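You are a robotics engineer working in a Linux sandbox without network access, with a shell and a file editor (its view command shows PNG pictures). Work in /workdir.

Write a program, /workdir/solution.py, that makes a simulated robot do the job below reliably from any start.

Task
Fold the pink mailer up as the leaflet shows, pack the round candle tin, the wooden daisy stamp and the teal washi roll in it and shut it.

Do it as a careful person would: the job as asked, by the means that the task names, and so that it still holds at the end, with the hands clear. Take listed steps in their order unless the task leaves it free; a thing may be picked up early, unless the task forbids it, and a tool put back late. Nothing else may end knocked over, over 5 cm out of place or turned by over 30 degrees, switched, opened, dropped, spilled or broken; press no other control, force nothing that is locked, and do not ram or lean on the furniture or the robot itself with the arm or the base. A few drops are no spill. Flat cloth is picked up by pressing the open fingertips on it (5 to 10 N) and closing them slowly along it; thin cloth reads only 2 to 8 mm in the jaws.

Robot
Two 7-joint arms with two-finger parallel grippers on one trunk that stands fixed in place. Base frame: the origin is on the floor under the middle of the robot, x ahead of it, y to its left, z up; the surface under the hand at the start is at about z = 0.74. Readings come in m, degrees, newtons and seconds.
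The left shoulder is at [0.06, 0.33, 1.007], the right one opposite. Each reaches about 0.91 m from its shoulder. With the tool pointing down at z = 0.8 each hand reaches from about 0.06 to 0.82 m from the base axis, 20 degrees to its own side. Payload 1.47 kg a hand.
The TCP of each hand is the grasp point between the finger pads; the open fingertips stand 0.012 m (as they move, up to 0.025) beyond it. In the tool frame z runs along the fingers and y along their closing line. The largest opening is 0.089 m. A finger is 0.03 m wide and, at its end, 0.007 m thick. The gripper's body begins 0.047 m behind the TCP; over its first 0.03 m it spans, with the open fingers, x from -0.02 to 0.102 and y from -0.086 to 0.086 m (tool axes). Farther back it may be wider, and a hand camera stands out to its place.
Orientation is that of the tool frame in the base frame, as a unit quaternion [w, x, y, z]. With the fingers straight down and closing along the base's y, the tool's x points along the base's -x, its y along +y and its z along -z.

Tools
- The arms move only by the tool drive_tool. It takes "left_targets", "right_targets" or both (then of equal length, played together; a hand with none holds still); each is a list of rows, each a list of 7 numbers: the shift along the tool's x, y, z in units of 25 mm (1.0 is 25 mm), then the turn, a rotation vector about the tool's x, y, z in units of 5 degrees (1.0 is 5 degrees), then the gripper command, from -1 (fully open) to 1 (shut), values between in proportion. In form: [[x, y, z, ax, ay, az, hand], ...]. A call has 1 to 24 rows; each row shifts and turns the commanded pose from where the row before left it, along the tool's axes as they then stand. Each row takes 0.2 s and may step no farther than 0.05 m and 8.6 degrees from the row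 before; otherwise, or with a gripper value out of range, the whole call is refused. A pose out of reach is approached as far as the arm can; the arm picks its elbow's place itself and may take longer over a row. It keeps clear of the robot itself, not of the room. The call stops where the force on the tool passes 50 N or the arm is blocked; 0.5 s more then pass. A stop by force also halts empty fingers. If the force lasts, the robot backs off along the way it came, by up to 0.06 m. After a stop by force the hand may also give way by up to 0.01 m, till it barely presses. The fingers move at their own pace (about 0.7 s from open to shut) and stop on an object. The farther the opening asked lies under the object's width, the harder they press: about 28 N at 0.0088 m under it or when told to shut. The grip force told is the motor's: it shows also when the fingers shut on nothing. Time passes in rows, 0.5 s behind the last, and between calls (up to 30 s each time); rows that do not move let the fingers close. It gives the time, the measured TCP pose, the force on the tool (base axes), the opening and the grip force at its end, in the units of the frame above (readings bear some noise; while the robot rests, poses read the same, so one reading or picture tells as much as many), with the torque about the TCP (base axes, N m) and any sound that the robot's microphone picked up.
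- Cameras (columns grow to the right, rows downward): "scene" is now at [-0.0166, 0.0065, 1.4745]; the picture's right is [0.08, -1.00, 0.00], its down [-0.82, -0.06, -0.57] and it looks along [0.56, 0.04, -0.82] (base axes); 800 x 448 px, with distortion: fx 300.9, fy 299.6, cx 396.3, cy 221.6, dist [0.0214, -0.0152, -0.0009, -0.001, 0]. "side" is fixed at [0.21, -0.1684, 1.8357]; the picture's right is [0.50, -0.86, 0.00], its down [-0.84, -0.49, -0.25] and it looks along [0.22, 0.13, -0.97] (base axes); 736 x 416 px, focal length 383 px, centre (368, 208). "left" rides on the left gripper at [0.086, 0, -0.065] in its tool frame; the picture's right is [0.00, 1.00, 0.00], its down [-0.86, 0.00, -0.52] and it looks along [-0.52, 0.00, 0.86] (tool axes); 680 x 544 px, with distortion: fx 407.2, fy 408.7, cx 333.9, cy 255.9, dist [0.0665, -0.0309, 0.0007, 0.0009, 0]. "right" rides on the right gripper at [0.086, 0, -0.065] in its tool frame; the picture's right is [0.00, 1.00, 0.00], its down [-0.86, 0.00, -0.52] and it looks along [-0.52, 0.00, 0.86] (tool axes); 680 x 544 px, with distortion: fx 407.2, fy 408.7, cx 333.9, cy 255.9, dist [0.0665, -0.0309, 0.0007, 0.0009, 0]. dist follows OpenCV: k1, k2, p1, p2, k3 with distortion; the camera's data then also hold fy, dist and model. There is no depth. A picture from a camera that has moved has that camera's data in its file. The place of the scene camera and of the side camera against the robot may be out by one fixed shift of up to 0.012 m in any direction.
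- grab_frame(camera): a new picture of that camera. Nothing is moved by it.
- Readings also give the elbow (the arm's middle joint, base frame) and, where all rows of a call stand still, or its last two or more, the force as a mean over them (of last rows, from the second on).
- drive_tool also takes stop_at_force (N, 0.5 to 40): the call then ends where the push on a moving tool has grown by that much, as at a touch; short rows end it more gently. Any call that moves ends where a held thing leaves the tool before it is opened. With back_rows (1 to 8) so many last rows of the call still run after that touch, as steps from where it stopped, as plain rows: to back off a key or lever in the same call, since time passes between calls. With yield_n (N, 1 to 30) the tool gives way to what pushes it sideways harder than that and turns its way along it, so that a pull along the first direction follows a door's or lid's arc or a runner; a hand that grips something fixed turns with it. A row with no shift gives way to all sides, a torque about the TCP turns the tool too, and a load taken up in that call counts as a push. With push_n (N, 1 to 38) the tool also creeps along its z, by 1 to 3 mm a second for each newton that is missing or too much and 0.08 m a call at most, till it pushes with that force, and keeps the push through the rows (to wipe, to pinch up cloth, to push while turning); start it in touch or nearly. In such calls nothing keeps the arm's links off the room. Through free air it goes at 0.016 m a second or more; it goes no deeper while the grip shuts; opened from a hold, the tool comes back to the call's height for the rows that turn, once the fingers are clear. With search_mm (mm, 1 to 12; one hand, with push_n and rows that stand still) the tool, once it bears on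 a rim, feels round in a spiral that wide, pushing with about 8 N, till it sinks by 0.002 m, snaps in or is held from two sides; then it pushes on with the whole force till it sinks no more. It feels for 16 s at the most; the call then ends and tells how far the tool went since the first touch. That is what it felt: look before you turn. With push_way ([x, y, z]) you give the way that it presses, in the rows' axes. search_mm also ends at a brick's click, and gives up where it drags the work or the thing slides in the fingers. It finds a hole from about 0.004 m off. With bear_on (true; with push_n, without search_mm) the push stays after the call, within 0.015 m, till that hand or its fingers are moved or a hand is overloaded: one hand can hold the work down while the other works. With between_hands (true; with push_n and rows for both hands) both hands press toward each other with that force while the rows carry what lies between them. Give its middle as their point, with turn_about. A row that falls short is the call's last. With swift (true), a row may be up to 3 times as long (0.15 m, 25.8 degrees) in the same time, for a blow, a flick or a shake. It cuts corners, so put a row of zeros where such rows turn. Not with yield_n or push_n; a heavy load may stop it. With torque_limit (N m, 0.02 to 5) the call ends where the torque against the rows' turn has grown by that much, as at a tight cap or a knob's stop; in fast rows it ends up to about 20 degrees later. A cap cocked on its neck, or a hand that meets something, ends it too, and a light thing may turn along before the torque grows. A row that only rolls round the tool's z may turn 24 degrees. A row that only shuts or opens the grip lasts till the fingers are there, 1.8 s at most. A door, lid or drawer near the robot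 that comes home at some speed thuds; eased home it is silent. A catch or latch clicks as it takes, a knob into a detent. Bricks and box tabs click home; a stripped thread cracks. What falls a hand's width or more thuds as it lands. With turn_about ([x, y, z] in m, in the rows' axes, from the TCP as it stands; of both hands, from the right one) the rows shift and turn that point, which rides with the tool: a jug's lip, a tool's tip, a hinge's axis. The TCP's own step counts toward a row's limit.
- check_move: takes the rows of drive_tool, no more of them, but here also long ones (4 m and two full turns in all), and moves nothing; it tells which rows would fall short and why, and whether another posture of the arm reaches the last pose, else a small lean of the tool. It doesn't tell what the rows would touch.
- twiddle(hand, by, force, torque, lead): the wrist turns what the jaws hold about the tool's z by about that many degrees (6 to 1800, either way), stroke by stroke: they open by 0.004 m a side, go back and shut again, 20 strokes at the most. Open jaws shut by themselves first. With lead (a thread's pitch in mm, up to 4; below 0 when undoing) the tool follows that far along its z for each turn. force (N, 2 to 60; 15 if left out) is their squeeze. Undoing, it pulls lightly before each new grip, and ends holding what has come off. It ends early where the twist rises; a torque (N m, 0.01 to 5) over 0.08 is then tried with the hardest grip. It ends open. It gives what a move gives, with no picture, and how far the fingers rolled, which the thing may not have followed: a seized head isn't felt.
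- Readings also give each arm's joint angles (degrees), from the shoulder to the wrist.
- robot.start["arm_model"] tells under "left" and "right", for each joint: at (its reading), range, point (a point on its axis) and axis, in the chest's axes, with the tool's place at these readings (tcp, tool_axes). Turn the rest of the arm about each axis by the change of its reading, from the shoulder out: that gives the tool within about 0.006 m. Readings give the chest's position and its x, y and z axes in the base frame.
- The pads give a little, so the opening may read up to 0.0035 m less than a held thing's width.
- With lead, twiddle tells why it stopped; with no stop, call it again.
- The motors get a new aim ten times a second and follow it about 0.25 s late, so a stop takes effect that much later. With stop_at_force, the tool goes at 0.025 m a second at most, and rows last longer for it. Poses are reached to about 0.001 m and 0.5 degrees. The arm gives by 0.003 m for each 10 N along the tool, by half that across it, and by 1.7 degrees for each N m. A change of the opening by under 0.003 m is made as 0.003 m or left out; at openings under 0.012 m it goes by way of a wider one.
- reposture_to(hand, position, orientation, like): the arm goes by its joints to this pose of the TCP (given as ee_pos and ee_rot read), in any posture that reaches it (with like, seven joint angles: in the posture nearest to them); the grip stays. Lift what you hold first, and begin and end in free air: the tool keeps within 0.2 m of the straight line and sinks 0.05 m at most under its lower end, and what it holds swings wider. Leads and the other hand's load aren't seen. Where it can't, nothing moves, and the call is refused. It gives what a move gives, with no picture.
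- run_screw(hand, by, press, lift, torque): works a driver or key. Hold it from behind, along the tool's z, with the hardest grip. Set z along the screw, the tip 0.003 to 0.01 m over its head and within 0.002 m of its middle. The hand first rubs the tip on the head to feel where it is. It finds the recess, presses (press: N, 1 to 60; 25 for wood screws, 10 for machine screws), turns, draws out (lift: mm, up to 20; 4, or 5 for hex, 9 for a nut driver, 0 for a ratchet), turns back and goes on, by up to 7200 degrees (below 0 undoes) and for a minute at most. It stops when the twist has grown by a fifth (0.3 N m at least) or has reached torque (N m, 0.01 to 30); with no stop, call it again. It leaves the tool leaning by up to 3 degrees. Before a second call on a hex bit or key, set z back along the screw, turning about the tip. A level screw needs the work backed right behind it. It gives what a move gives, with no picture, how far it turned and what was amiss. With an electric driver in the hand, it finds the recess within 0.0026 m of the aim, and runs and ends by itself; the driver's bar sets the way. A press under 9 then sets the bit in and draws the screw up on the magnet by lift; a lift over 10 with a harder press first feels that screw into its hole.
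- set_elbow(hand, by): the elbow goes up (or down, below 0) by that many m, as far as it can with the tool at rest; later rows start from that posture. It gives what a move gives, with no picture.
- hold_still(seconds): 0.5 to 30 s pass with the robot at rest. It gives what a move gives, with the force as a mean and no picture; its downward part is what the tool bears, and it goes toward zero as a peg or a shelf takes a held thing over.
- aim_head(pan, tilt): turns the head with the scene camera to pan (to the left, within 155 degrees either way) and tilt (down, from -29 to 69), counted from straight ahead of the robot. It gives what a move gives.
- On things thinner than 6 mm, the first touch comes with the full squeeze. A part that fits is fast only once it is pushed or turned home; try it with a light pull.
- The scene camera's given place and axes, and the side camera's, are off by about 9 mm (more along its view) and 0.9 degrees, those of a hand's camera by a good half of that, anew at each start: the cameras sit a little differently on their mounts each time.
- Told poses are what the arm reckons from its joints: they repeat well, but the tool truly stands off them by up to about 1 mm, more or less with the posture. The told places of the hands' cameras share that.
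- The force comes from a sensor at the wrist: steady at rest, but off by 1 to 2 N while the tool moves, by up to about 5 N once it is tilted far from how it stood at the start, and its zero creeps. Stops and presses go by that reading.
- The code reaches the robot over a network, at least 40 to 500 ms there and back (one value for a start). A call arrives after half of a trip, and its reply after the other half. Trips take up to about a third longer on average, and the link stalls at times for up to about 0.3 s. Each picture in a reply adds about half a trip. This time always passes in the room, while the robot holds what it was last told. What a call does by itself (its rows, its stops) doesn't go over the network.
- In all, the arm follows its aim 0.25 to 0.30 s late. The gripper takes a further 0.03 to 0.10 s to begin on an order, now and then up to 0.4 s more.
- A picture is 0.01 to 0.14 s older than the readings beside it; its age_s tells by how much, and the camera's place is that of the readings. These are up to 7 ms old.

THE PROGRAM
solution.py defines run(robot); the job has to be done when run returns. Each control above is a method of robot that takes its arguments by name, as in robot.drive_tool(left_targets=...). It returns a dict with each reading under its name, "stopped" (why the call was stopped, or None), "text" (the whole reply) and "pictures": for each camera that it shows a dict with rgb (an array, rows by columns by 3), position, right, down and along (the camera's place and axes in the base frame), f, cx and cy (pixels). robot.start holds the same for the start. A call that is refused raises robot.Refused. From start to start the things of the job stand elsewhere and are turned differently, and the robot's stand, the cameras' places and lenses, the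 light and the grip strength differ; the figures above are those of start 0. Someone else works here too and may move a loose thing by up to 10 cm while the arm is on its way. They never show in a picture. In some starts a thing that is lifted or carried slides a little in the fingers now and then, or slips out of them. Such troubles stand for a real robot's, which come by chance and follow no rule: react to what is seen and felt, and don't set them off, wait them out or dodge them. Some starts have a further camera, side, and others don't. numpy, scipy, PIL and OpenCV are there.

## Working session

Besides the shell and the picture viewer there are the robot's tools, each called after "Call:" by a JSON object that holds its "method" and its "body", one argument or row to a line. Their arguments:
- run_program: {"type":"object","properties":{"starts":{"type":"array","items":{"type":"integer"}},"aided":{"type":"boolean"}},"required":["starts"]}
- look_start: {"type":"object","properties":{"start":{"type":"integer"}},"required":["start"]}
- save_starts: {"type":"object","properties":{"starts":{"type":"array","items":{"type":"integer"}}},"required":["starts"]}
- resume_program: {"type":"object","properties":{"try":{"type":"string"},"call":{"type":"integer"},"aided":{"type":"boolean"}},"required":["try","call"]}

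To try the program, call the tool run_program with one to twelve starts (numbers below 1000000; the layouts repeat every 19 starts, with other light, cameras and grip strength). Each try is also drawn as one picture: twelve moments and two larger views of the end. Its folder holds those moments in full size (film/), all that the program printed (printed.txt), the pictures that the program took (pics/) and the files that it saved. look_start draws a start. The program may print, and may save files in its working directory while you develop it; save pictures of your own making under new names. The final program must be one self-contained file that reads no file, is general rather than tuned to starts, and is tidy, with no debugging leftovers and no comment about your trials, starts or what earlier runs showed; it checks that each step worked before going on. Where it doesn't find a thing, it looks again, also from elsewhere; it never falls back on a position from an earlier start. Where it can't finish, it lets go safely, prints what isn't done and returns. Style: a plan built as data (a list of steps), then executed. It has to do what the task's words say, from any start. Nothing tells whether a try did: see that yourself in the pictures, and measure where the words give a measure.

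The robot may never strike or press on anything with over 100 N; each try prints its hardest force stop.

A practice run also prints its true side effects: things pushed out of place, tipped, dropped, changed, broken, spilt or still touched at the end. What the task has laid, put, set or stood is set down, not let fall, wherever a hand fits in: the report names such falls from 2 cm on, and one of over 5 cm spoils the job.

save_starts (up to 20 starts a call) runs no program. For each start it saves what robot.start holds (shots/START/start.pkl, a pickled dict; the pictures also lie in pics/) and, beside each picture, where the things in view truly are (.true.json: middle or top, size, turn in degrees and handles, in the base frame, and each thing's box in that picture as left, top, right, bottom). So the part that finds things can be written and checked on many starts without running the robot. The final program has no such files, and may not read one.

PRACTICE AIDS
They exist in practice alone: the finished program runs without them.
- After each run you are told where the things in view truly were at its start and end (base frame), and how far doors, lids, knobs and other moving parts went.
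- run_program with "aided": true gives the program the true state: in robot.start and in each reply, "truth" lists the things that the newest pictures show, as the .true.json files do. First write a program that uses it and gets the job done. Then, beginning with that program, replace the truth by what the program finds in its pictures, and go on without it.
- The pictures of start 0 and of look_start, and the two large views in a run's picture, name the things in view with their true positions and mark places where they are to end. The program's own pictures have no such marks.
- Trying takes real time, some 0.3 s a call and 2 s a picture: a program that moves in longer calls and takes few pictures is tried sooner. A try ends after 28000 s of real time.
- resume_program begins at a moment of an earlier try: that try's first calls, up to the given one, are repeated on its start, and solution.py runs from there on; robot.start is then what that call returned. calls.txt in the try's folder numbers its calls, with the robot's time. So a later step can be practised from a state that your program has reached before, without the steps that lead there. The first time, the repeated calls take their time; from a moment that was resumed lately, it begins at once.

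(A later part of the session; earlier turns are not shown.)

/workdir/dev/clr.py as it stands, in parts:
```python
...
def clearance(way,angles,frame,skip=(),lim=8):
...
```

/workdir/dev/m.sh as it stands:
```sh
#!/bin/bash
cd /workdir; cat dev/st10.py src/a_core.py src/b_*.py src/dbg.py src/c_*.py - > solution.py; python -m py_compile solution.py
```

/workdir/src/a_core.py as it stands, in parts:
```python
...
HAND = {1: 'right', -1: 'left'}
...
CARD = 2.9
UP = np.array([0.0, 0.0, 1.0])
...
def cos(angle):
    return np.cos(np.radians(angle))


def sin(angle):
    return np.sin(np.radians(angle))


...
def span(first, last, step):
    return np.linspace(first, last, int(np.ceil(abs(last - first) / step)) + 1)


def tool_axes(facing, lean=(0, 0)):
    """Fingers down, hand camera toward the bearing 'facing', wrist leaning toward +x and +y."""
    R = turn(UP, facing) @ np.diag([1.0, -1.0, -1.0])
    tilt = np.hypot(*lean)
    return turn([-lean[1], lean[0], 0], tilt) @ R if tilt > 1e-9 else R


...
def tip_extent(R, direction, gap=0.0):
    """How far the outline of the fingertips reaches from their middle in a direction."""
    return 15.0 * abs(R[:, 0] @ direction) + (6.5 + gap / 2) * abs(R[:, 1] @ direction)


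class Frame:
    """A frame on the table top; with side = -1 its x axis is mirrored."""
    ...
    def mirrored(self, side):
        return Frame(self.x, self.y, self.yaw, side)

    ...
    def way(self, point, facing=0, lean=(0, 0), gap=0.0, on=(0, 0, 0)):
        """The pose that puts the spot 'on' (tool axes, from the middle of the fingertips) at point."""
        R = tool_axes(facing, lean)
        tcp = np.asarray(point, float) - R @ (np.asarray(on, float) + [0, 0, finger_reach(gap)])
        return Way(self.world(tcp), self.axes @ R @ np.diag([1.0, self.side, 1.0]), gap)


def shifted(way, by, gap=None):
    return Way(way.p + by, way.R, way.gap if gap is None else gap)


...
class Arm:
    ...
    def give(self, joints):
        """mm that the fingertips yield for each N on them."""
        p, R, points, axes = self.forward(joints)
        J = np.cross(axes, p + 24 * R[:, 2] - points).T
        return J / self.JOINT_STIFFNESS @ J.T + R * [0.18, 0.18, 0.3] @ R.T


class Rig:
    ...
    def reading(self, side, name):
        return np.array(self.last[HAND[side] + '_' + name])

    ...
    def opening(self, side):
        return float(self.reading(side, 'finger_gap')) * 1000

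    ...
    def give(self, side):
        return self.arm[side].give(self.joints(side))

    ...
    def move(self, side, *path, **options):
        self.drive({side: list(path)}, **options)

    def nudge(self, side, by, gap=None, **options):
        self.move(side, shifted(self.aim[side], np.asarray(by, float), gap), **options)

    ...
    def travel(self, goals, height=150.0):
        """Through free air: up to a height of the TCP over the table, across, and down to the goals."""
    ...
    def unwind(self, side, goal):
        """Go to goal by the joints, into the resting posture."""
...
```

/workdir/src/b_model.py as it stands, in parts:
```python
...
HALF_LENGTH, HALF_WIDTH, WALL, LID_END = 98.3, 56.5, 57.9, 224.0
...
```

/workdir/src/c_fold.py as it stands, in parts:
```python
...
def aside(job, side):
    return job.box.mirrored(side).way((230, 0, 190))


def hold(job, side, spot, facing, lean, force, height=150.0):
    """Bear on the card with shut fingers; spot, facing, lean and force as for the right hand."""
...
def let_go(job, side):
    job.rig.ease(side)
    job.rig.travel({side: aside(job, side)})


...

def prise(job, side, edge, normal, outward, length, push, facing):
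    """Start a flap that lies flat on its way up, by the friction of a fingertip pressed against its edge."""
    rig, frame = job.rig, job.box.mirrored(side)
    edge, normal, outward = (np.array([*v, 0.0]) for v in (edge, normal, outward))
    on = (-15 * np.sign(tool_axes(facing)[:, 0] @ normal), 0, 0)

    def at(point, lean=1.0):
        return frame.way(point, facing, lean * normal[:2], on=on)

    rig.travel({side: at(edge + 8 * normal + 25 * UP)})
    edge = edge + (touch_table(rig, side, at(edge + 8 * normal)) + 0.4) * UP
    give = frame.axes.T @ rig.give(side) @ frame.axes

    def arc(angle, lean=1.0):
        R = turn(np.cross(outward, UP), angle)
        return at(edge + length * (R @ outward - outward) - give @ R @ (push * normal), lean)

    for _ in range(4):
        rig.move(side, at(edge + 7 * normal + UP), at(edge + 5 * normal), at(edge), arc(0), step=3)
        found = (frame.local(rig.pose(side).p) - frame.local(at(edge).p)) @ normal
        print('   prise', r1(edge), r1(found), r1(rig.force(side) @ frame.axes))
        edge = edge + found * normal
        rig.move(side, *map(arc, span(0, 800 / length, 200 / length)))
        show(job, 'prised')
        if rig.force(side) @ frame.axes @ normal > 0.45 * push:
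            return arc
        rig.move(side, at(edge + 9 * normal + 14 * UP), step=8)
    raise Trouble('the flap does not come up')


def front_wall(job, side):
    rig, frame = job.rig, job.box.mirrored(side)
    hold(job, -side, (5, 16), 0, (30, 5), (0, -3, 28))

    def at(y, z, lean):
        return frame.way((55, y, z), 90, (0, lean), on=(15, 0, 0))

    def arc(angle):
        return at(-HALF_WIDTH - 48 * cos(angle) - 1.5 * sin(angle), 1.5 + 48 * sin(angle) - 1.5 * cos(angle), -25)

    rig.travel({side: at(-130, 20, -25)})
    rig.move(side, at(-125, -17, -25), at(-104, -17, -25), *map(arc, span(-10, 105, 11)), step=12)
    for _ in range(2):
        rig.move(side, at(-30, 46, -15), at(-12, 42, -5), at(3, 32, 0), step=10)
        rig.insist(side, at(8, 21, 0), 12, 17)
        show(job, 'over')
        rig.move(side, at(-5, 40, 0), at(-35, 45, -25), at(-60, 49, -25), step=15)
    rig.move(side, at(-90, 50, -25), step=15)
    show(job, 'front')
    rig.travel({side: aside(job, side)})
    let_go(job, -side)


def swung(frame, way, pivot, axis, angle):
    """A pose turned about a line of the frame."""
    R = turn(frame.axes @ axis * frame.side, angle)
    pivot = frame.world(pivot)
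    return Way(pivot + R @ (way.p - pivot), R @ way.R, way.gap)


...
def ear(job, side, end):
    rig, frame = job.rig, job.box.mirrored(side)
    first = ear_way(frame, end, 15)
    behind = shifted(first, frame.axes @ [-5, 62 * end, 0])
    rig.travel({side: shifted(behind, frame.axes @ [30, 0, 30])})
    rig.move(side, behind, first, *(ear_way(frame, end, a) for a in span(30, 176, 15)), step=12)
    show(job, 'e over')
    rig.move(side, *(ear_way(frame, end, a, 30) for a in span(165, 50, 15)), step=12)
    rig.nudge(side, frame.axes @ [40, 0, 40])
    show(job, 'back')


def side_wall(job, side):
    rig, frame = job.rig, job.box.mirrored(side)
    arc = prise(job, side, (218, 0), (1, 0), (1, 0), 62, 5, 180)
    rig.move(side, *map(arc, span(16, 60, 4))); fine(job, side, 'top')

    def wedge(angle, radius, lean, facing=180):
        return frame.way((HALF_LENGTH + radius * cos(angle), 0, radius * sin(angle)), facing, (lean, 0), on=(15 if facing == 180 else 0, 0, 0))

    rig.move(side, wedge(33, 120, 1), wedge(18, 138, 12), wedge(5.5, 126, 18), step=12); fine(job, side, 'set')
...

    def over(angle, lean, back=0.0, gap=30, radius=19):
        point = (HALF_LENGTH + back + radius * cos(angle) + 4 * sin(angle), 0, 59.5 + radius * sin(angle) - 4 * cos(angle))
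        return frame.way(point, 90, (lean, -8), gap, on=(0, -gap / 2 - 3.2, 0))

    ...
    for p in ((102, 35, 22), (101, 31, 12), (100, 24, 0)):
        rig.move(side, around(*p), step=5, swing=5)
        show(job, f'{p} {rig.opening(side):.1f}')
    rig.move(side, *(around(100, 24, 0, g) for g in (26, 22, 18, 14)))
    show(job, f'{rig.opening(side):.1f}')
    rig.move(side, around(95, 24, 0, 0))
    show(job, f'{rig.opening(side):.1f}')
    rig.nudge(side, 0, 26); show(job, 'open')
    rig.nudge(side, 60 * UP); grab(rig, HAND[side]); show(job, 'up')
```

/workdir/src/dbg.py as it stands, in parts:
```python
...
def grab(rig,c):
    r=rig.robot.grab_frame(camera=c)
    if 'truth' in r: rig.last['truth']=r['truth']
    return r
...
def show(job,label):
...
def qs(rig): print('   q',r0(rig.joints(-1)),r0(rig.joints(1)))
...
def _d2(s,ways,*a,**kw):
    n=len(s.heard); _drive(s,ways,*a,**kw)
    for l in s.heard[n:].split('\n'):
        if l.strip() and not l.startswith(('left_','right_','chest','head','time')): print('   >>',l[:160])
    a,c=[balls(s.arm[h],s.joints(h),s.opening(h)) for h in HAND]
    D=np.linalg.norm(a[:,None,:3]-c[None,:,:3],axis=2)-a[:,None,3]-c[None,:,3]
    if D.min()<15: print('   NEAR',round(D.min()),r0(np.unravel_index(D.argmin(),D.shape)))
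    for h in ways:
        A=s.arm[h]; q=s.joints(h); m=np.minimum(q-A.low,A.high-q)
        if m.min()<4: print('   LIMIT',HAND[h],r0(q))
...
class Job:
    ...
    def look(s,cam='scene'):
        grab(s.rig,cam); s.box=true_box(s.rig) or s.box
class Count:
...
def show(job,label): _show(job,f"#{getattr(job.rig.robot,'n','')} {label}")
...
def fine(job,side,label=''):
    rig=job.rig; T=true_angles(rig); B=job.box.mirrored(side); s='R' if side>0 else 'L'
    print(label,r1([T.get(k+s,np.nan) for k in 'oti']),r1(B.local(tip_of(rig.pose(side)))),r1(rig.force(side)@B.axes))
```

View /workdir/start0/pics/000_scene.png

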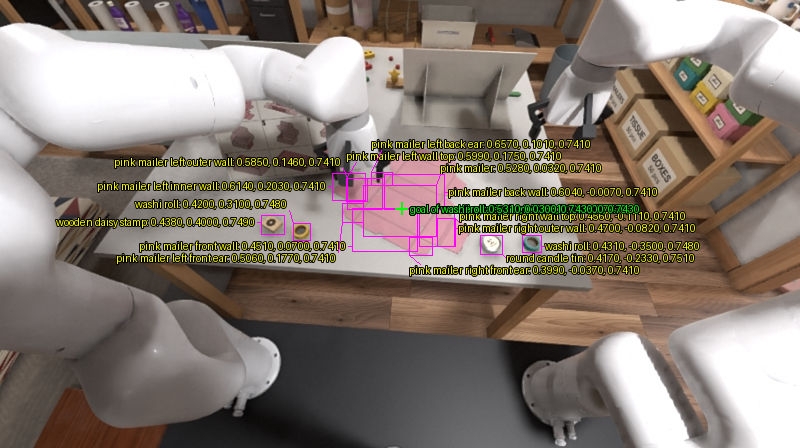

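```bash
cd /workdir; python - <<'E'
import re
s=open('src/dbg.py').read()
s=s.replace("if l.strip() and not l.startswith(('left_','right_','chest','head','time')):","if l.strip() and not l.startswith(('left_','right_','chest','head ','time')) and 'joints allow' not in l:")
open('src/dbg.py','w').write(s)
s=open('src/c_fold.py').read()
s=s.replace("for a in span(30, 176, 15)), step=12)","for a in span(30, 164, 15)), step=12)").replace("for a in span(165, 50, 15))","for a in span(155, 50, 15))")
s=s.replace("""    rig.nudge(side, 60 * UP); grab(rig, HAND[side]); show(job, 'up')
""","""    rig.nudge(side, 50 * UP)
    top = frame.way((95, 0, 61), 90, (0, -3))
    rig.move(side, shifted(top, 12 * UP, 26), shifted(top, 10 * UP))
    rig.heard = ''
    rig.move(side, top, shifted(top, -28 * rig.give(side) @ UP), step=4)
    show(job, 'pressed')
    rig.move(side, top, shifted(top, 20 * UP), step=8)
    show(job, 'done')
""")
open('src/c_fold.py','w').write(s)
E
cat > /tmp/t.py <<'E'
exec(open('/workdir/dev/clr.py').read())
F=Frame(475,-29,-90)
ang={'front':88,'back':88,'lid':-34,('ear',1,1):90,('ear',1,-1):90,('outer',1):90,('top',1):92,('inner',1):87}
for x,l in ((42,25),(35,25),(30,25),(35,20),(42,18)):
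    rise = CARD + tip_extent(tool_axes(0, (l,0)), UP)
    w=F.way((x,0,rise),0,(l,0))
    print(x,l,clearance(w,ang,F,skip=('floor',),lim=20))
E
python /tmp/t.py
dev/m.sh <<'E'
@guarded
def run(robot):
    job=Job(Count(robot,128)); rig=job.rig; rig.aim[1]=rig.aim[1]._replace(gap=0); rig.aim[-1]=rig.aim[-1]._replace(gap=0)
    rig.travel({1:aside(job,1)}); let_go(job,-1); job.look(); show(job,'free')
    hold(job,1,(35,0),0,(22,0),(0,0,28)); show(job,'held')
    ear(job,-1,-1); ear(job,-1,1)
    side_wall(job,-1)
    rig.travel({-1:aside(job,-1)}); let_go(job,1); job.look(); show(job,'free')
E
```

```text
42 25 {'front': ('link', 6), 'back': ('link', 6), 'lid': ('link', 6), ('ear', 1, -1): ('body', 8), ('ear', 1, 1): ('body', 8), ('outer', 1): ('body', 4), ('top', 1): ('body', 4), ('inner', 1): ('body', 7), ('wing', 1): ('link', 7)}
35 25 {'front': ('link', 6), 'back': ('link', 6), 'lid': ('link', 6), ('ear', 1, -1): ('body', 8), ('ear', 1, 1): ('body', 8), ('outer', 1): ('body', 8), ('top', 1): ('body', 4), ('inner', 1): ('body', 4), ('wing', 1): ('body', 7)}
30 25 {'front': ('link', 6), 'back': ('link', 6), 'lid': ('link', 6), ('ear', 1, -1): ('body', 11), ('ear', 1, 1): ('body', 11), ('outer', 1): ('body', 12), ('top', 1): ('body', 7), ('inner', 1): ('body', 7), ('wing', 1): ('body', 7)}
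35 20 {'front': ('link', 7), 'back': ('link', 7), 'lid': ('link', 7), ('ear', 1, -1): ('body', 14), ('ear', 1, 1): ('body', 14), ('outer', 1): ('body', 14), ('top', 1): ('body', 9), ('inner', 1): ('body', 9), ('wing', 1): ('body', 9)}
42 18 {'front': ('link', 7), 'back': ('link', 7), 'lid': ('link', 7), ('ear', 1, -1): ('body', 13), ('ear', 1, 1): ('body', 13), ('outer', 1): ('body', 11), ('top', 1): ('body', 9), ('inner', 1): ('body', 9), ('wing', 1): ('body', 10)}
```

Call:
{"method": "resume_program", "body": {
  "try": "057_start10",
  "call": 128,
  "aided": true
}}

```text
start 10: the program ran to its end; ended at 368 s after 48 calls; force stops 0; side effects: none; picture: runs/058_start10/film.png
truly, at the start (base frame, m): pink mailer middle [0.484, -0.014, 0.741], turned -90.0 degrees; round candle tin middle [0.559, -0.463, 0.751], turned 125.0 degrees; pink mailer inside top [0.488, -0.014, 0.743], turned -90.0 degrees; wooden daisy stamp middle [0.558, 0.318, 0.749], turned 98.0 degrees; washi roll middle [0.74, -0.199, 0.748], turned 161.0 degrees; pink mailer left outer wall middle [0.483, 0.114, 0.741], turned to -0.0 degrees (shut 90.0, open 0.0); pink mailer left wall top middle [0.483, 0.146, 0.741], turned to 0.0 degrees (shut 90.0, open 0.0); pink mailer left front ear middle [0.399, 0.106, 0.741], turned to -0.0 degrees (shut 90.0, open 0.0); pink mailer left inner wall middle [0.483, 0.178, 0.741], turned to 0.0 degrees (shut 90.0, open 0.0); pink mailer right inner wall middle [0.485, -0.205, 0.741], turned to 0.0 degrees (shut 90.0, open 0.0); washi roll middle [0.47, 0.26, 0.748], turned 0.0 degrees; pink mailer left back ear middle [0.567, 0.106, 0.741], turned to 0.0 degrees (shut 90.0, open 0.0); pink mailer right wall top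 middle [0.484, -0.174, 0.741], turned to 0.0 degrees (shut 90.0, open 0.0); pink mailer right front ear middle [0.4, -0.134, 0.741], turned to -0.0 degrees (shut 90.0, open 0.0); pink mailer front wall middle [0.399, -0.014, 0.741], turned to 0.0 degrees (shut 90.0, open 0.0); pink mailer right outer wall middle [0.484, -0.141, 0.741], turned to -0.0 degrees (shut 90.0, open 0.0)
truly, at the end (base frame, m): pink mailer middle [0.47, -0.027, 0.741], turned -90.0 degrees; round candle tin middle [0.559, -0.463, 0.751], turned 125.0 degrees; pink mailer inside top [0.474, -0.027, 0.743], turned -90.0 degrees; wooden daisy stamp middle [0.558, 0.318, 0.749], turned 98.0 degrees; washi roll middle [0.74, -0.199, 0.748], turned 161.0 degrees; pink mailer left lid wing middle [0.56, 0.081, 0.845], turned to 0.2 degrees (shut 90.0, open 0.0); pink mailer right lid wing middle [0.559, -0.135, 0.845], turned to 0.6 degrees (shut 90.0, open 0.0); pink mailer right wall top middle [0.47, -0.122, 0.799], turned to 92.0 degrees (shut 90.0, open 0.0); washi roll middle [0.47, 0.26, 0.748], turned 0.0 degrees; pink mailer left inner wall middle [0.47, 0.165, 0.742], turned to -0.6 degrees (shut 90.0, open 0.0); pink mailer left wall top middle [0.47, 0.133, 0.742], turned to -0.7 degrees (shut 90.0, open 0.0); pink mailer right outer wall middle [0.47, -0.126, 0.771], turned to 89.5 degrees (shut 90.0, open 0.0); pink mailer left front ear middle [0.439, 0.071, 0.769], turned to 84.0 degrees (shut 90.0, open 0.0); pink mailer right inner wall middle [0.47, -0.118, 0.771], turned to 87.3 degrees (shut 90.0, open 0.0); pink mailer left back ear middle [0.502, 0.068, 0.769], turned to 89.7 degrees (shut 90.0, open 0.0); pink mailer right back ear middle [0.502, -0.122, 0.769], turned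 to 89.5 degrees (shut 90.0, open 0.0)
truly, parts that move: pink mailer left outer wall turns from 90 (shut) to 0 (open) degrees: -0 at the start, -0 to 1.6 on the way, 0.8 at the end; pink mailer left wall top turns from 90 (shut) to 0 (open) degrees: 0 at the start, -0.7 to 5 on the way, -0.7 at the end; pink mailer left front ear turns from 90 (shut) to 0 (open) degrees: -0 at the start, -39.8 to 165.5 on the way, 84 at the end; pink mailer left inner wall turns from 90 (shut) to 0 (open) degrees: 0 at the start, -0.6 to 4.8 on the way, -0.6 at the end; pink mailer right inner wall turns from 90 (shut) to 0 (open) degrees: 0 at the start, 0 to 109.5 on the way, 87.3 at the end; pink mailer left back ear turns from 90 (shut) to 0 (open) degrees: 0 at the start, -36.2 to 168.6 on the way, 89.7 at the end; pink mailer right wall top turns from 90 (shut) to 0 (open) degrees: 0 at the start, 0 to 92 on the way, 92 at the end; pink mailer right front ear turns from 90 (shut) to 0 (open) degrees: -0 at the start, -0 to 90.3 on the way, 89.5 at the end
#133 free | eLF=-40 eLB=-36 eRB=90 oR=90 tR=92 iR=87 | ([0, 0, 1], 0.0, 0)
#137 held | F=88 B=88 eRF=90 lid=-34 |  R[36, -1, 7][0, -1, 28]
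#140 e over | eLF=166 |  L[-65, -39, 26][-1, 0, -1] R[36, -1, 7][0, -1, 28]
#142 back | eLF=85 |  L[-166, -45, 68][0, -1, 0] R[36, -1, 7][0, -1, 27]
   LIMIT left [172, -27, -138, 140, 22, -14, -88]
#144 e over | eLB=169 |  L[-65, 41, 27][0, -2, 1] R[36, -1, 7][1, -1, 27]
#146 back | eLB=90 |  L[-166, 46, 68][0, 0, 1] R[36, -1, 7][0, -1, 27]
   prise [218.0, 0.0, 0.8] 0.7 [7.8, -1.4, 0.7]
#151 prised | oL=2 tL=5 iL=5 |  L[-232, 1, 14][-6, 0, 0] R[36, -1, 7][0, -1, 27]
top [0.9, -0.7, -0.6] [201.2, -1.5, 53.6] [0.1, -0.1, -0.2]
set [0.9, -0.7, -0.6] [237.8, 0.1, 7.8] [-0.3, 0.1, -0.3]
#155 rolled | tL=-1 |  L[-116, 0, 75][1, 1, -1] R[36, -1, 7][0, -1, 27]
#156 160 |  |  L[-94, 1, 57][2, 1, 0] R[36, -1, 7][0, -1, 28]
#157 162 |  |  L[-97, 0, 57][1, 1, -1] R[36, -1, 7][0, -1, 28]
#158 175 |  |  L[-97, 0, 52][2, 1, 0] R[36, -1, 7][0, -1, 28]
#159 190 |  |  L[-96, 1, 48][2, 1, 0] R[36, -1, 7][0, -1, 28]
#160 205 |  |  L[-99, 0, 45][1, 1, 0] R[36, -1, 7][0, -1, 28]
#161 215 |  |  L[-100, 0, 42][1, 0, -1] R[36, -1, 7][0, -1, 28]
#162 (102, 35, 22) 30.0 |  |  L[-87, -1, 41][1, 0, 0] R[36, -1, 7][0, -1, 27]
#163 (101, 31, 12) 30.0 |  |  L[-86, -2, 34][0, 0, 0] R[36, -1, 7][0, -1, 28]
#164 (100, 24, 0) 30.0 |  |  L[-85, -1, 24][0, -1, 0] R[36, -1, 7][0, 0, 27]
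#165 14.1 |  |  L[-92, -1, 24][0, -1, 0] R[36, -1, 7][0, -1, 28]
#166 3.2 | eLF=90 |  L[-94, -1, 24][0, -1, 2] R[36, -1, 7][0, -1, 28]
#167 open | eLF=85 |  L[-95, -1, 23][0, -1, 0] R[36, -1, 7][0, -1, 28]
#170 pressed | F=90 eLF=83 |  L[-100, -3, 50][0, 2, 6] R[36, -1, 7][1, -1, 27]
#171 done |  |  L[-94, -1, 82][0, -1, 0] R[36, -1, 7][0, -1, 27]
#176 free | iL=-1 |
```

```bash
cd /workdir; python - <<'E'
s=open('src/c_fold.py').read()
a=s.index('def prise'); b=s.index('def front_wall')
s=s[:a]+s[b:]
a=s.index('def side_wall'); b=s.index('    def over(angle, lean, back')
s=s[:a]+'''def crease_side(job, side):
    rig, frame = job.rig, job.box.mirrored(side)
    grip = frame.way((50, -HALF_WIDTH, 18))
    rig.travel({side: shifted(grip, 55 * UP, 36)})
    rig.move(side, shifted(grip, 0, 36), step=15)
    rig.move(side, grip)
    show(job, 'pinched %.1f' % rig.opening(side))

    def rolled(angle):
        return swung(frame, shifted(grip, UP * min(angle / 5, 2)), (HALF_LENGTH, 0, 1.5), (0, 1, 0), angle)

    rig.move(side, *map(rolled, span(0, 52, 4)))
    show(job, 'up'); print(rig.reading(side, 'wrist_torque'))
    rig.move(side, *map(rolled, span(52, 0, 6)))
    rig.nudge(side, 0, 30)
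    rig.nudge(side, 60 * UP)
    show(job, 'down')


def side_wall(job, side):
    rig, frame = job.rig, job.box.mirrored(side)

    def wedge(angle, radius, lean=42):
        return frame.way((HALF_LENGTH + radius * cos(angle), 0, radius * sin(angle)), 90, (lean, -8))

    rig.travel({side: wedge(14, 150)})
    rig.move(side, wedge(5, 135), wedge(6, 106), step=12); show(job, 'under')
    for a, r in ((15, 100), (25, 96), (35, 92), (45, 88), (55, 84), (65, 80), (76, 76)):
        rig.move(side, wedge(a, r), step=12); show(job, a)

'''+s[b:]
open('src/c_fold.py','w').write(s)
E
dev/m.sh <<'E'
@guarded
def run(robot):
    job=Job(Count(robot,146)); rig=job.rig; rig.aim[1]=rig.aim[1]._replace(gap=0); rig.aim[-1]=rig.aim[-1]._replace(gap=0)
    rig.travel({-1:aside(job,-1)}); let_go(job,1); qs(rig); rig.unwind(-1,aside(job,-1)); qs(rig); job.look(); show(job,'free')
    crease_side(job,-1); rig.travel({-1:aside(job,-1)}); job.look()
    hold(job,1,(35,0),0,(22,0),(0,0,28)); show(job,'held')
    side_wall(job,-1)
    rig.travel({-1:aside(job,-1)}); let_go(job,1); job.look(); show(job,'free')
E
```

```text
(no output)
```

Call:
{"method": "resume_program", "body": {
  "try": "058_start10",
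  "call": 146,
  "aided": true
}}

```text
start 10: the program ran to its end; ended at 402 s after 50 calls; force stops 0; side effects: none; picture: runs/059_start10/film.png
truly, at the start (base frame, m): pink mailer middle [0.484, -0.014, 0.741], turned -90.0 degrees; round candle tin middle [0.559, -0.463, 0.751], turned 125.0 degrees; pink mailer inside top [0.488, -0.014, 0.743], turned -90.0 degrees; wooden daisy stamp middle [0.558, 0.318, 0.749], turned 98.0 degrees; washi roll middle [0.74, -0.199, 0.748], turned 161.0 degrees; pink mailer left outer wall middle [0.483, 0.114, 0.741], turned to -0.0 degrees (shut 90.0, open 0.0); pink mailer left wall top middle [0.483, 0.146, 0.741], turned to 0.0 degrees (shut 90.0, open 0.0); pink mailer left front ear middle [0.399, 0.106, 0.741], turned to -0.0 degrees (shut 90.0, open 0.0); pink mailer left inner wall middle [0.483, 0.178, 0.741], turned to 0.0 degrees (shut 90.0, open 0.0); pink mailer right inner wall middle [0.485, -0.205, 0.741], turned to 0.0 degrees (shut 90.0, open 0.0); washi roll middle [0.47, 0.26, 0.748], turned 0.0 degrees; pink mailer left back ear middle [0.567, 0.106, 0.741], turned to 0.0 degrees (shut 90.0, open 0.0); pink mailer right wall top middle [0.484, -0.174, 0.741], turned to 0.0 degrees (shut 90.0, open 0.0); pink mailer right front ear middle [0.4, -0.134, 0.741], turned to -0.0 degrees (shut 90.0, open 0.0); pink mailer front wall middle [0.399, -0.014, 0.741], turned to 0.0 degrees (shut 90.0, open 0.0); pink mailer right outer wall middle [0.484, -0.141, 0.741], turned to -0.0 degrees (shut 90.0, open 0.0)
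truly, at the end (base frame, m): pink mailer middle [0.466, -0.028, 0.741], turned -90.0 degrees; round candle tin middle [0.559, -0.463, 0.751], turned 125.0 degrees; pink mailer inside top [0.47, -0.028, 0.743], turned -90.0 degrees; wooden daisy stamp middle [0.558, 0.318, 0.749], turned 98.0 degrees; washi roll middle [0.74, -0.199, 0.748], turned 161.0 degrees; pink mailer left lid wing middle [0.556, 0.079, 0.845], turned to 0.2 degrees (shut 90.0, open 0.0); pink mailer right lid wing middle [0.555, -0.137, 0.845], turned to 0.6 degrees (shut 90.0, open 0.0); pink mailer left inner wall middle [0.466, 0.081, 0.81], turned to 36.3 degrees (shut 90.0, open 0.0); pink mailer right wall top middle [0.466, -0.124, 0.799], turned to 92.0 degrees (shut 90.0, open 0.0); washi roll middle [0.47, 0.26, 0.748], turned 0.0 degrees; pink mailer left outer wall middle [0.466, 0.088, 0.764], turned to 50.7 degrees (shut 90.0, open 0.0); pink mailer right outer wall middle [0.466, -0.127, 0.771], turned to 89.5 degrees (shut 90.0, open 0.0); pink mailer left front ear middle [0.435, 0.068, 0.769], turned to 86.8 degrees (shut 90.0, open 0.0); pink mailer right inner wall middle [0.466, -0.12, 0.771], turned to 87.3 degrees (shut 90.0, open 0.0); pink mailer right back ear middle [0.497, -0.124, 0.77], turned to 89.5 degrees (shut 90.0, open 0.0); pink mailer right front ear middle [0.434, -0.124, 0.769], turned to 89.5 degrees (shut 90.0, open 0.0)
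truly, parts that move: pink mailer left outer wall turns from 90 (shut) to 0 (open) degrees: -0 at the start, -0 to 90.5 on the way, 50.7 at the end; pink mailer left wall top turns from 90 (shut) to 0 (open) degrees: 0 at the start, 0 to 99.3 on the way, 57.2 at the end; pink mailer left front ear turns from 90 (shut) to 0 (open) degrees: -0 at the start, -39.8 to 165.5 on the way, 86.8 at the end; pink mailer left inner wall turns from 90 (shut) to 0 (open) degrees: 0 at the start, 0 to 68 on the way, 36.3 at the end; pink mailer right inner wall turns from 90 (shut) to 0 (open) degrees: 0 at the start, 0 to 87.3 on the way, 87.3 at the end; pink mailer left back ear turns from 90 (shut) to 0 (open) degrees: 0 at the start, 0 to 90.1 on the way, 88.4 at the end; pink mailer right wall top turns from 90 (shut) to 0 (open) degrees: 0 at the start, 0 to 92 on the way, 92 at the end; pink mailer right front ear turns from 90 (shut) to 0 (open) degrees: -0 at the start, -0 to 89.5 on the way, 89.5 at the end
   q [105, 49, -106, 123, 47, 80, 70] [107, 38, -109, 127, 38, 72, 70]
   q [26, -7, -8, 126, -1, 60, 108] [107, 38, -109, 127, 38, 72, 70]
#153 free | eLF=85 eLB=90 eRB=90 oR=90 tR=92 iR=87 | ([0, 0, 1], 0.0, 0)
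#156 pinched 2.7 | F=90 B=89 eRF=90 | ([0, 0, 2], 0.0, 0) L[-50, -57, 18][0, 0, 0]
#157 up | oL=50 | ([-39, -1, 80], 0.0, 52) L[-83, -58, 51][1, 2, 0]
[ 0.18  0.14 -0.24]
#160 down | oL=23 lid=-35 | ([1, -1, 1], 0.0, 0) L[-49, -58, 78][0, 0, 0]
#166 held |  | ([0, 0, 1], 0.0, 0) R[36, -1, 7][1, -2, 29]
#168 under |  |  L[-204, 0, 11][0, 0, 0] R[36, -1, 7][1, -1, 28]
#169 15 | oL=28 |  L[-195, 1, 26][0, 0, 0] R[36, -1, 7][1, -1, 28]
#170 25 | oL=34 tL=3 iL=2 |  L[-185, 1, 41][0, 0, 0] R[36, -1, 7][1, -1, 28]
#171 35 | oL=41 |  L[-174, 1, 53][0, 0, 0] R[36, -1, 7][1, -2, 29]
#172 45 | oL=51 tL=4 |  L[-161, 1, 63][-1, 0, 0] R[36, -1, 7][1, -1, 28]
#173 55 | eLF=88 oL=60 |  L[-146, 1, 69][-1, -1, 0] R[36, -1, 7][1, -1, 28]
#174 65 | oL=69 |  L[-133, 2, 73][-1, 0, 0] R[36, -1, 7][1, -1, 28]
#175 76 | oL=79 |  L[-117, 1, 74][-1, 0, 0] R[36, -1, 7][1, -1, 29]
#176 160 | eLF=90 oL=90 tL=54 iL=10 |  L[-96, 2, 59][-4, -1, 4] R[36, -1, 7][1, -1, 28]
#177 162 | iL=7 |  L[-98, 2, 59][-1, -1, 5] R[36, -1, 7][1, -1, 28]
#178 175 | tL=63 |  L[-96, 3, 56][0, -1, 6] R[36, -1, 7][1, -1, 28]
#179 190 | tL=86 |  L[-95, 2, 51][0, -1, 5] R[36, -1, 7][1, -1, 28]
#180 205 | tL=99 |  L[-97, 2, 49][0, -2, 7] R[36, -1, 7][1, -1, 28]
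#181 215 | iL=12 |  L[-97, 3, 48][0, -3, 11] R[36, -1, 7][1, -1, 28]
#182 (102, 35, 22) 30.0 | iL=20 |  L[-86, 2, 44][0, 0, 4] R[36, -1, 7][1, -1, 28]
#183 (101, 31, 12) 30.4 | iL=34 |  L[-85, 2, 38][-1, -2, 4] R[36, -1, 7][1, -1, 28]
#184 (100, 24, 0) 30.4 | iL=48 |  L[-85, 2, 26][-3, -1, 4] R[36, -1, 7][1, -1, 28]
#185 21.2 | tL=95 iL=67 |  L[-90, 2, 25][3, 0, 0] R[36, -1, 7][1, -1, 28]
#186 20.8 |  |  L[-90, 2, 25][5, 0, 1] R[36, -1, 7][1, -1, 28]
#187 open | oL=89 tL=91 |  L[-90, 1, 25][0, -2, 1] R[36, -1, 7][1, -1, 28]
#190 pressed | eLF=87 oL=50 tL=72 iL=47 | ([-1, 0, 1], 0.0, 0) L[-95, 1, 61][2, -1, 26] R[36, -1, 7][1, 1, 27]
#191 done | tL=60 iL=38 |  L[-96, 1, 82][-1, -1, 0] R[36, -1, 7][1, 0, 27]
#196 free |  | ([0, 0, 1], 0.0, 0)
```

```bash
cd /workdir; python - <<'E'
s=open('src/c_fold.py').read()
a=s.index('def side_wall')
s=s[:a]+'''def side_wall(job, side):
    rig, frame = job.rig, job.box.mirrored(side)

    def inner_tip(x, z, lean, gap):
        return frame.way((x, 0, z), 90, (lean, -6), gap, on=(0, -gap / 2, 0))

    def under(angle, radius, gap):
        return inner_tip(HALF_LENGTH + radius * cos(angle), radius * sin(angle), 42, gap)

    def over(angle, reach, lean):
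        x = HALF_LENGTH - 6.9 * sin(angle / 2) - reach * sin(angle) + 1.5 * cos(angle)
        z = 59.5 + 6.9 * cos(angle / 2) + reach * cos(angle) + 1.5 * sin(angle)
        return inner_tip(x, z, lean, (100.3 - x) / cos(lean) if angle > 65 else 60)

    rig.travel({side: under(14, 150, 0)})
    rig.move(side, under(5, 135, 0), under(6, 106, 0),
             *(under(a, 104, np.clip(1.2 * (a - 25), 0, 60)) for a in span(12, 90, 6)), step=12); fine(job, side, 'up')
    for p in ((15, 42, 42), (30, 42, 42), (45, 41, 42), (60, 40, 42), (70, 40, 40), (80, 39, 38), (90, 38, 35), (100, 37, 32), (110, 36, 28), (120, 34, 24), (130, 32, 20),
              (140, 29, 15), (150, 26, 10), (160, 23, 5), (170, 20, 2)):
        rig.move(side, over(*p), step=6, swing=5); fine(job, side, f'{p} {rig.opening(side):.0f}')
    rig.move(side, frame.way((95, 0, 42), 90, (0, -6)))
    fine(job, side, f'{rig.opening(side):.1f}'); show(job, '')
    rig.nudge(side, 0, 24); fine(job, side, 'open')
    rig.nudge(side, 32 * UP)
    top = frame.way((95, 0, 61), 90, (0, -3))
    rig.move(side, shifted(top, 12 * UP, 24), shifted(top, 10 * UP))
    rig.heard = ''
    rig.move(side, top, shifted(top, -28 * rig.give(side) @ UP), step=4)
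    show(job, 'pressed')
    rig.move(side, top, shifted(top, 20 * UP), step=8)
    show(job, 'done')
'''
open('src/c_fold.py','w').write(s)
E
dev/m.sh <<'E'
@guarded
def run(robot):
    job=Job(Count(robot,166)); rig=job.rig; rig.aim[1]=rig.aim[1]._replace(gap=0); rig.aim[-1]=rig.aim[-1]._replace(gap=0)
    side_wall(job,-1)
    rig.travel({-1:aside(job,-1)}); let_go(job,1); job.look(); show(job,'free')
E
```

```text
(no output)
```

Call:
{"method": "resume_program", "body": {
  "try": "059_start10",
  "call": 166,
  "aided": true
}}

```text
start 10: the program ran to its end; ended at 399 s after 28 calls; force stops 0; side effects: none; picture: runs/060_start10/film.png
truly, at the start (base frame, m): pink mailer middle [0.484, -0.014, 0.741], turned -90.0 degrees; round candle tin middle [0.559, -0.463, 0.751], turned 125.0 degrees; pink mailer inside top [0.488, -0.014, 0.743], turned -90.0 degrees; wooden daisy stamp middle [0.558, 0.318, 0.749], turned 98.0 degrees; washi roll middle [0.74, -0.199, 0.748], turned 161.0 degrees; pink mailer left outer wall middle [0.483, 0.114, 0.741], turned to -0.0 degrees (shut 90.0, open 0.0); pink mailer left wall top middle [0.483, 0.146, 0.741], turned to 0.0 degrees (shut 90.0, open 0.0); pink mailer left front ear middle [0.399, 0.106, 0.741], turned to -0.0 degrees (shut 90.0, open 0.0); pink mailer left inner wall middle [0.483, 0.178, 0.741], turned to 0.0 degrees (shut 90.0, open 0.0); pink mailer right inner wall middle [0.485, -0.205, 0.741], turned to 0.0 degrees (shut 90.0, open 0.0); washi roll middle [0.47, 0.26, 0.748], turned 0.0 degrees; pink mailer left back ear middle [0.567, 0.106, 0.741], turned to 0.0 degrees (shut 90.0, open 0.0); pink mailer right wall top middle [0.484, -0.174, 0.741], turned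 to 0.0 degrees (shut 90.0, open 0.0); pink mailer right front ear middle [0.4, -0.134, 0.741], turned to -0.0 degrees (shut 90.0, open 0.0); pink mailer front wall middle [0.399, -0.014, 0.741], turned to 0.0 degrees (shut 90.0, open 0.0); pink mailer right outer wall middle [0.484, -0.141, 0.741], turned to -0.0 degrees (shut 90.0, open 0.0)
truly, at the end (base frame, m): pink mailer middle [0.463, -0.029, 0.741], turned -90.0 degrees; round candle tin middle [0.559, -0.463, 0.751], turned 125.0 degrees; pink mailer inside top [0.467, -0.029, 0.743], turned -90.0 degrees; wooden daisy stamp middle [0.558, 0.318, 0.749], turned 98.0 degrees; washi roll middle [0.74, -0.199, 0.748], turned 161.0 degrees; pink mailer right lid wing middle [0.551, -0.137, 0.845], turned to 0.6 degrees (shut 90.0, open 0.0); pink mailer left lid wing middle [0.553, 0.079, 0.845], turned to 0.2 degrees (shut 90.0, open 0.0); pink mailer left inner wall middle [0.463, 0.081, 0.811], turned to 33.7 degrees (shut 90.0, open 0.0); pink mailer left wall top middle [0.464, 0.105, 0.79], turned to 57.2 degrees (shut 90.0, open 0.0); pink mailer right wall top middle [0.462, -0.124, 0.799], turned to 92.0 degrees (shut 90.0, open 0.0); washi roll middle [0.47, 0.26, 0.748], turned 0.0 degrees; pink mailer left outer wall middle [0.463, 0.088, 0.764], turned to 51.2 degrees (shut 90.0, open 0.0); pink mailer right outer wall middle [0.462, -0.127, 0.771], turned to 89.5 degrees (shut 90.0, open 0.0); pink mailer left back ear middle [0.495, 0.067, 0.77], turned to 88.8 degrees (shut 90.0, open 0.0); pink mailer left front ear middle [0.432, 0.068, 0.769], turned to 86.8 degrees (shut 90.0, open 0.0); pink mailer right inner wall middle [0.462, -0.12, 0.771], turned to 87.3 degrees (shut 90.0, open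 0.0)
truly, parts that move: pink mailer left outer wall turns from 90 (shut) to 0 (open) degrees: -0 at the start, -0 to 90.4 on the way, 51.2 at the end; pink mailer left wall top turns from 90 (shut) to 0 (open) degrees: 0 at the start, 0 to 99.2 on the way, 57.2 at the end; pink mailer left front ear turns from 90 (shut) to 0 (open) degrees: -0 at the start, -0 to 90 on the way, 86.8 at the end; pink mailer left inner wall turns from 90 (shut) to 0 (open) degrees: 0 at the start, 0 to 62.5 on the way, 33.7 at the end; pink mailer right inner wall turns from 90 (shut) to 0 (open) degrees: 0 at the start, 0 to 87.3 on the way, 87.3 at the end; pink mailer left back ear turns from 90 (shut) to 0 (open) degrees: 0 at the start, 0 to 90 on the way, 88.8 at the end; pink mailer right wall top turns from 90 (shut) to 0 (open) degrees: 0 at the start, 0 to 92 on the way, 92 at the end; pink mailer right front ear turns from 90 (shut) to 0 (open) degrees: -0 at the start, -0 to -0 on the way, -0 at the end
up [88.7, 6.4, 5.6] [120.3, -0.3, 83.9] [0.3, 0.5, 0.4]
(15, 42, 42) 60 [90.4, 9.8, 8.3] [110.8, 0.1, 87.1] [1.1, -0.1, -0.6]
(30, 42, 42) 60 [90.4, 17.2, 13.1] [100.1, 0.3, 83.3] [1.4, 0.6, 0.9]
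(45, 41, 42) 60 [90.4, 31.9, 13.3] [89.9, 0.0, 75.5] [1.2, -0.5, 1.0]
(60, 40, 42) 60 [90.4, 44.9, 13.1] [83.6, 0.3, 66.8] [-0.4, 0.6, 2.3]
(70, 40, 40) 56 [90.4, 54.3, 12.1] [79.5, -0.0, 62.7] [1.1, 0.6, 1.2]
(80, 39, 38) 56 [90.4, 64.3, 11.5] [77.4, -0.2, 56.2] [-0.5, -0.4, 1.9]
(90, 38, 35) 54 [88.8, 76.0, 11.3] [78.4, -0.1, 50.2] [-0.5, 0.3, 1.8]
(100, 37, 32) 51 [89.6, 84.7, 10.8] [78.9, -0.1, 45.1] [-0.4, 0.4, 1.8]
(110, 36, 28) 48 [89.5, 94.1, 9.4] [79.7, -0.6, 41.8] [-0.0, 0.2, 1.3]
(120, 34, 24) 42 [89.9, 98.7, 11.9] [80.7, -0.5, 40.1] [0.3, -0.3, 2.3]
(130, 32, 20) 36 [90.0, 99.2, 22.4] [83.6, -0.7, 37.9] [-0.8, -0.6, 3.1]
(140, 29, 15) 29 [90.0, 99.0, 36.0] [85.8, -0.9, 36.6] [-0.4, -0.0, 1.5]
(150, 26, 10) 21 [90.0, 98.6, 51.8] [89.4, -1.2, 36.5] [0.6, -2.5, -1.9]
(160, 23, 5) 18 [89.9, 98.6, 57.2] [91.2, -0.9, 38.4] [-0.2, -1.9, -1.3]
(170, 20, 2) 17 [89.0, 97.9, 62.4] [92.8, -1.2, 38.9] [-2.4, -0.0, -3.8]
16.4 [89.0, 97.8, 62.5] [93.0, -1.1, 39.1] [-3.3, -0.7, -6.1]
#184  | F=90 B=89 eLF=90 eLB=89 oL=89 oR=90 tL=98 iL=62 lid=-35 | ([-1, 0, 2], 0.0, 0) L[-93, -1, 39][3, -1, -6] R[36, -1, 7][1, -2, 28]
open [88.6, 95.2, 52.7] [92.2, -1.3, 40.1] [-1.1, -1.1, 1.9]
#188 pressed | eLF=87 oL=51 tL=74 iL=44 | ([-1, 0, 1], 0.0, 0) L[-95, -1, 60][1, -1, 27] R[36, -1, 7][1, -1, 27]
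#189 done | tL=61 iL=35 |  L[-95, -2, 81][-1, -2, 0] R[36, -1, 7][1, -2, 28]
#194 free | tL=57 tR=92 iL=34 iR=87 | ([0, 0, 1], 0.0, 0)
```

```bash
cd /workdir; grep -v "joints allow" runs/056_start10/printed.txt | cut -c1-150 | head -40; for r in 049 050 051 052; do echo == $r; grep -v "joints allow" runs/${r}_start10/printed.txt | cut -c1-110 | head -16; done
```

```text
24 21.2 [89.3, 90.0, 72.8] [89.6, -1.7, 22.7] [0.7, -3.2, 0.7]
['time: 246.0'] ['stopped', 'text', 'time', 'chest position', 'chest axes', 'head pan, tilt', 'truth', 'pictures']
TROUBLE a move fell short: stopped in row 1 (right hand): the held thing left the tool; the commanded pose is now the measured one
== 049
#88 start | F=80 B=78 eLF=-36 eRF=81 eLB=-28 eRB=94 lid=-31 | ([0, 0, 1], 0.0, 0) L[-43, -2, 8][0, 0, 27]
   prise [218.0, 0.0, 0.2] 0.6 [6.6, -1.4, 1.4]
#94 prised | oR=3 tR=4 iR=4 |  L[-43, -2, 8][0, 0, 28] R[232, 0, 14][6, 0, 0]
top [-0.0, 41.3, 18.4] [203.8, -0.4, 53.0] [4.5, 0.4, 3.5]
set [0.0, 15.2, 3.2] [237.6, -0.1, 7.2] [0.0, -0.1, 0.2]
under [15.4, 29.0, 9.3] [180.4, 0.2, 23.9] [2.8, 0.4, -0.6]
up [71.8, 26.5, 8.8] [122.3, -0.4, 65.4] [1.6, 0.5, 0.6]
#99 rolled | eRF=86 oR=72 tR=23 iR=8 |  L[-43, -2, 8][0, 0, 28] R[117, 0, 74][1, 0, 0]
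#100 open | oR=78 |  L[-43, -2, 8][0, 0, 27] R[121, 1, 64][1, 0, 0]
#101 100 | eRF=88 oR=84 |  L[-43, -2, 8][0, 0, 27] R[112, 1, 67][1, 0, 0]
#102 120 | oR=90 |  L[-43, -2, 8][0, 0, 27] R[104, 0, 66][1, 0, 1]
#103 140 | eRF=101 eRB=98 oR=92 tR=30 |  L[-43, -2, 8][1, 0, 27] R[99, 1, 63][2, 0, 2]
#104 160 | eRF=108 eRB=105 tR=43 iR=12 |  L[-43, -2, 8][0, 0, 27] R[95, 1, 59][2, 0, 5]
#105 180 | tR=68 |  L[-43, -2, 8][0, 0, 27] R[91, 1, 53][1, -1, 6]
#106 200 | eRF=111 tR=70 iR=20 |  L[-43, -2, 8][1, 1, 26] R[92, 1, 52][2, -3, 13]
#107 (73, 46, 25) 34.4 | tR=65 iR=38 |  L[-43, -2, 8][1, 1, 26] R[83, 2, 54][2, -7, 28]
== 050
#88 start | F=80 B=78 eLF=-36 eRF=81 eLB=-28 eRB=94 lid=-31 | ([0, 0, 1], 0.0, 0) L[-43, -2, 8][0, 0, 27]
   prise [218.0, 0.0, 0.3] 0.0 [6.8, -1.2, 1.4]
#94 prised | oR=2 tR=5 iR=5 |  L[-43, -2, 8][0, 0, 27] R[232, 0, 14][8, 1, 0]
top [0.0, 1.7, 16.3] [199.7, -1.7, 51.3] [0.3, 0.5, -0.2]
set [0.0, 1.7, 16.3] [237.3, 0.1, 7.6] [-0.1, 0.2, 0.1]
under [18.2, 10.0, 27.1] [179.1, 0.3, 24.1] [2.9, 0.6, -0.3]
up [75.3, 7.8, 22.9] [121.6, -0.2, 65.2] [1.5, 0.7, 0.2]
#99 rolled | eRF=86 oR=74 tR=7 iR=22 |  L[-43, -2, 8][0, 0, 27] R[116, 0, 74][1, 0, 0]
#100 160 | eRF=119 eRB=109 oR=94 tR=25 iR=37 |  L[-43, -2, 8][0, 0, 27] R[94, 1, 60][3, -1, 5]
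#101 162 | eRF=110 eRB=104 |  L[-43, -2, 8][0, 0, 27] R[95, 1, 60][0, -1, 6]
#102 175 | eRF=104 eRB=101 tR=38 |  L[-43, -2, 8][0, 1, 27] R[94, 1, 57][0, -1, 7]
#103 190 | eRF=95 eRB=97 oR=91 tR=61 |  L[-43, -2, 8][1, 0, 27] R[93, 1, 51][0, -1, 7]
#104 (102, 37, 35) 30.4 | eRF=104 eRB=102 tR=68 iR=40 |  L[-43, -2, 8][0, 0, 28] R[88, 1, 49][2, 1, 6]
#105 (102, 35, 22) 30.4 | eRF=99 eRB=98 tR=64 iR=63 |  L[-43, -2, 8][1, 0, 27] R[84, 0, 43][0, 0, 4]
#106 (101, 31, 12) 30.4 | eRF=96 eRB=96 tR=62 iR=76 |  L[-43, -2, 8][1, 0, 27] R[83, 0, 36][0, 0, 3]
#107 (100, 24, 0) 30.9 | eRF=95 eRB=95 tR=59 iR=90 |  L[-43, -2, 8][1, 0, 26] R[84, -1, 26][2, 0, 4]
== 051
#102 start | F=80 B=78 eLF=-36 eRF=104 eLB=-28 eRB=101 oR=92 tR=38 iR=38 | ([0, 0, 1], 0.0, 0) L[-43, -2, 8][0
#103 (86, 52, 37, 12, 45) | eRF=92 eRB=94 oR=85 tR=68 iR=36 |  L[-43, -2, 8][0, 0, 27] R[99, 1, 52][-1, 0, 7]
#104 (70, 62, 37, 12, 45) | eRB=84 oR=69 tR=73 iR=32 |  L[-43, -2, 8][1, 0, 27] R[115, 1, 51][0, 0, 9]
#105 (50, 70, 37, 12, 45) | eRB=77 oR=46 tR=84 iR=28 |  L[-43, -2, 8][0, 0, 27] R[137, 1, 43][2, 2, 5]
#106 (30, 80, 37, 12, 45) | oR=25 tR=90 |  L[-43, -2, 8][0, 0, 28] R[152, 0, 29][2, 1, 3]
#107 (22, 100, 37, 12, 40) | eRB=79 oR=14 tR=101 |  L[-43, -2, 8][1, 0, 27] R[156, 0, 20][3, 2, 2]
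#108 (18, 115, 37, 12, 35) | oR=5 tR=108 |  L[-43, -2, 8][0, 0, 28] R[156, 0, 14][3, 0, 2]
#109 (30, 80, 30, 12, 40, 3) | oR=25 tR=86 iR=26 |  L[-43, -2, 8][1, 0, 27] R[155, 0, 32][1, -1, 1]
#110 (60, 70, 25, 12, 45, 2) | eRB=84 oR=54 tR=83 |  L[-43, -2, 8][1, 1, 26] R[129, 0, 48][1, -1, 1]
#111 (86, 70, 25, 12, 45, 2) | F=84 B=84 eRF=125 eRB=133 oR=81 iR=19 |  L[-43, -2, 8][0, 0, 27] R[101, 0, 50][
#112 (102, 37, 35) 31.3 | F=88 B=91 eRF=123 eRB=150 oR=90 tR=86 iR=13 |  L[-43, -2, 8][1, 1, 27] R[94, 0, 50][
#113 (102, 35, 22) 34.0 | tR=89 iR=10 |  L[-43, -2, 8][1, 1, 26] R[85, 1, 53][-2, -9, 32]
#114 (101, 31, 12) 35.3 | F=83 B=82 eRF=92 eRB=113 oR=84 tR=83 iR=15 |  L[-43, -2, 8][0, 0, 27] R[92, 3, 35][6
#115 (100, 24, 0) 34.4 | B=84 eRB=122 oR=90 tR=78 iR=19 |  L[-43, -2, 8][1, 1, 27] R[90, 3, 26][4, 1, 12]
#116 33.2 | eRB=115 oR=88 tR=73 iR=29 |  L[-43, -2, 8][0, 0, 27] R[93, 3, 26][-2, 3, 7]
#117 33.2 | B=82 eRB=112 iR=31 |  L[-43, -2, 8][0, 0, 27] R[94, 3, 26][-3, 3, 9]
== 052
#108 start | F=80 B=78 eLF=-36 eRF=92 eLB=-28 eRB=79 oR=5 tR=108 iR=28 | ([0, 0, 1], 0.0, 0) L[-43, -2, 8][0, 
#109 free | oR=22 tR=55 iR=18 lid=-31 |  L[-43, -2, 8][0, 0, 28] R[214, -2, 29][-1, 0, 0]
#110 a | oR=29 tR=67 |  L[-43, -2, 8][1, 0, 27] R[152, -1, 22][5, -2, 2]
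#111 b | eRB=88 oR=84 tR=55 |  L[-43, -2, 8][1, 0, 27] R[107, -1, 43][2, 1, -1]
#112 c | eRB=94 oR=86 tR=57 |  L[-43, -2, 8][0, 0, 27] R[92, -2, 59][2, 0, -1]
#113 (102, 42, 42) 30.9 | tR=74 iR=23 |  L[-43, -2, 8][0, 0, 27] R[90, -2, 52][1, 0, 2]
#114 (102, 37, 32) 31.5 | eRF=106 eRB=104 oR=93 tR=66 iR=42 |  L[-43, -2, 8][1, 1, 26] R[87, -1, 49][1, -3, 10
#115 (102, 35, 22) 30.9 | eRF=96 eRB=97 iR=60 |  L[-43, -2, 8][0, 0, 27] R[85, -1, 43][0, -1, 4]
#116 (101, 31, 12) 30.9 | eRF=94 eRB=94 oR=90 iR=72 |  L[-43, -2, 8][1, 0, 27] R[84, -1, 36][-1, -1, 3]
#117 (100, 24, 0) 29.6 | B=80 eRF=92 eRB=92 iR=86 |  L[-43, -2, 8][0, 0, 27] R[84, -1, 25][3, 0, 5]
#118 15.1 | eRF=89 eRB=89 tR=64 iR=107 |  L[-43, -2, 8][0, 0, 27] R[92, -1, 24][0, 1, 2]
#119 9.7 | iR=115 |  L[-43, -2, 8][0, 0, 27] R[94, -1, 23][1, 1, 2]
#120 open | B=82 iR=103 |  L[-43, -2, 8][0, 0, 27] R[94, -2, 22][-1, -1, 0]
#122 up | B=78 eRF=88 eRB=86 oR=50 tR=53 iR=60 |  L[-43, -2, 8][0, 0, 27] R[94, -1, 82][0, 0, 0]
```

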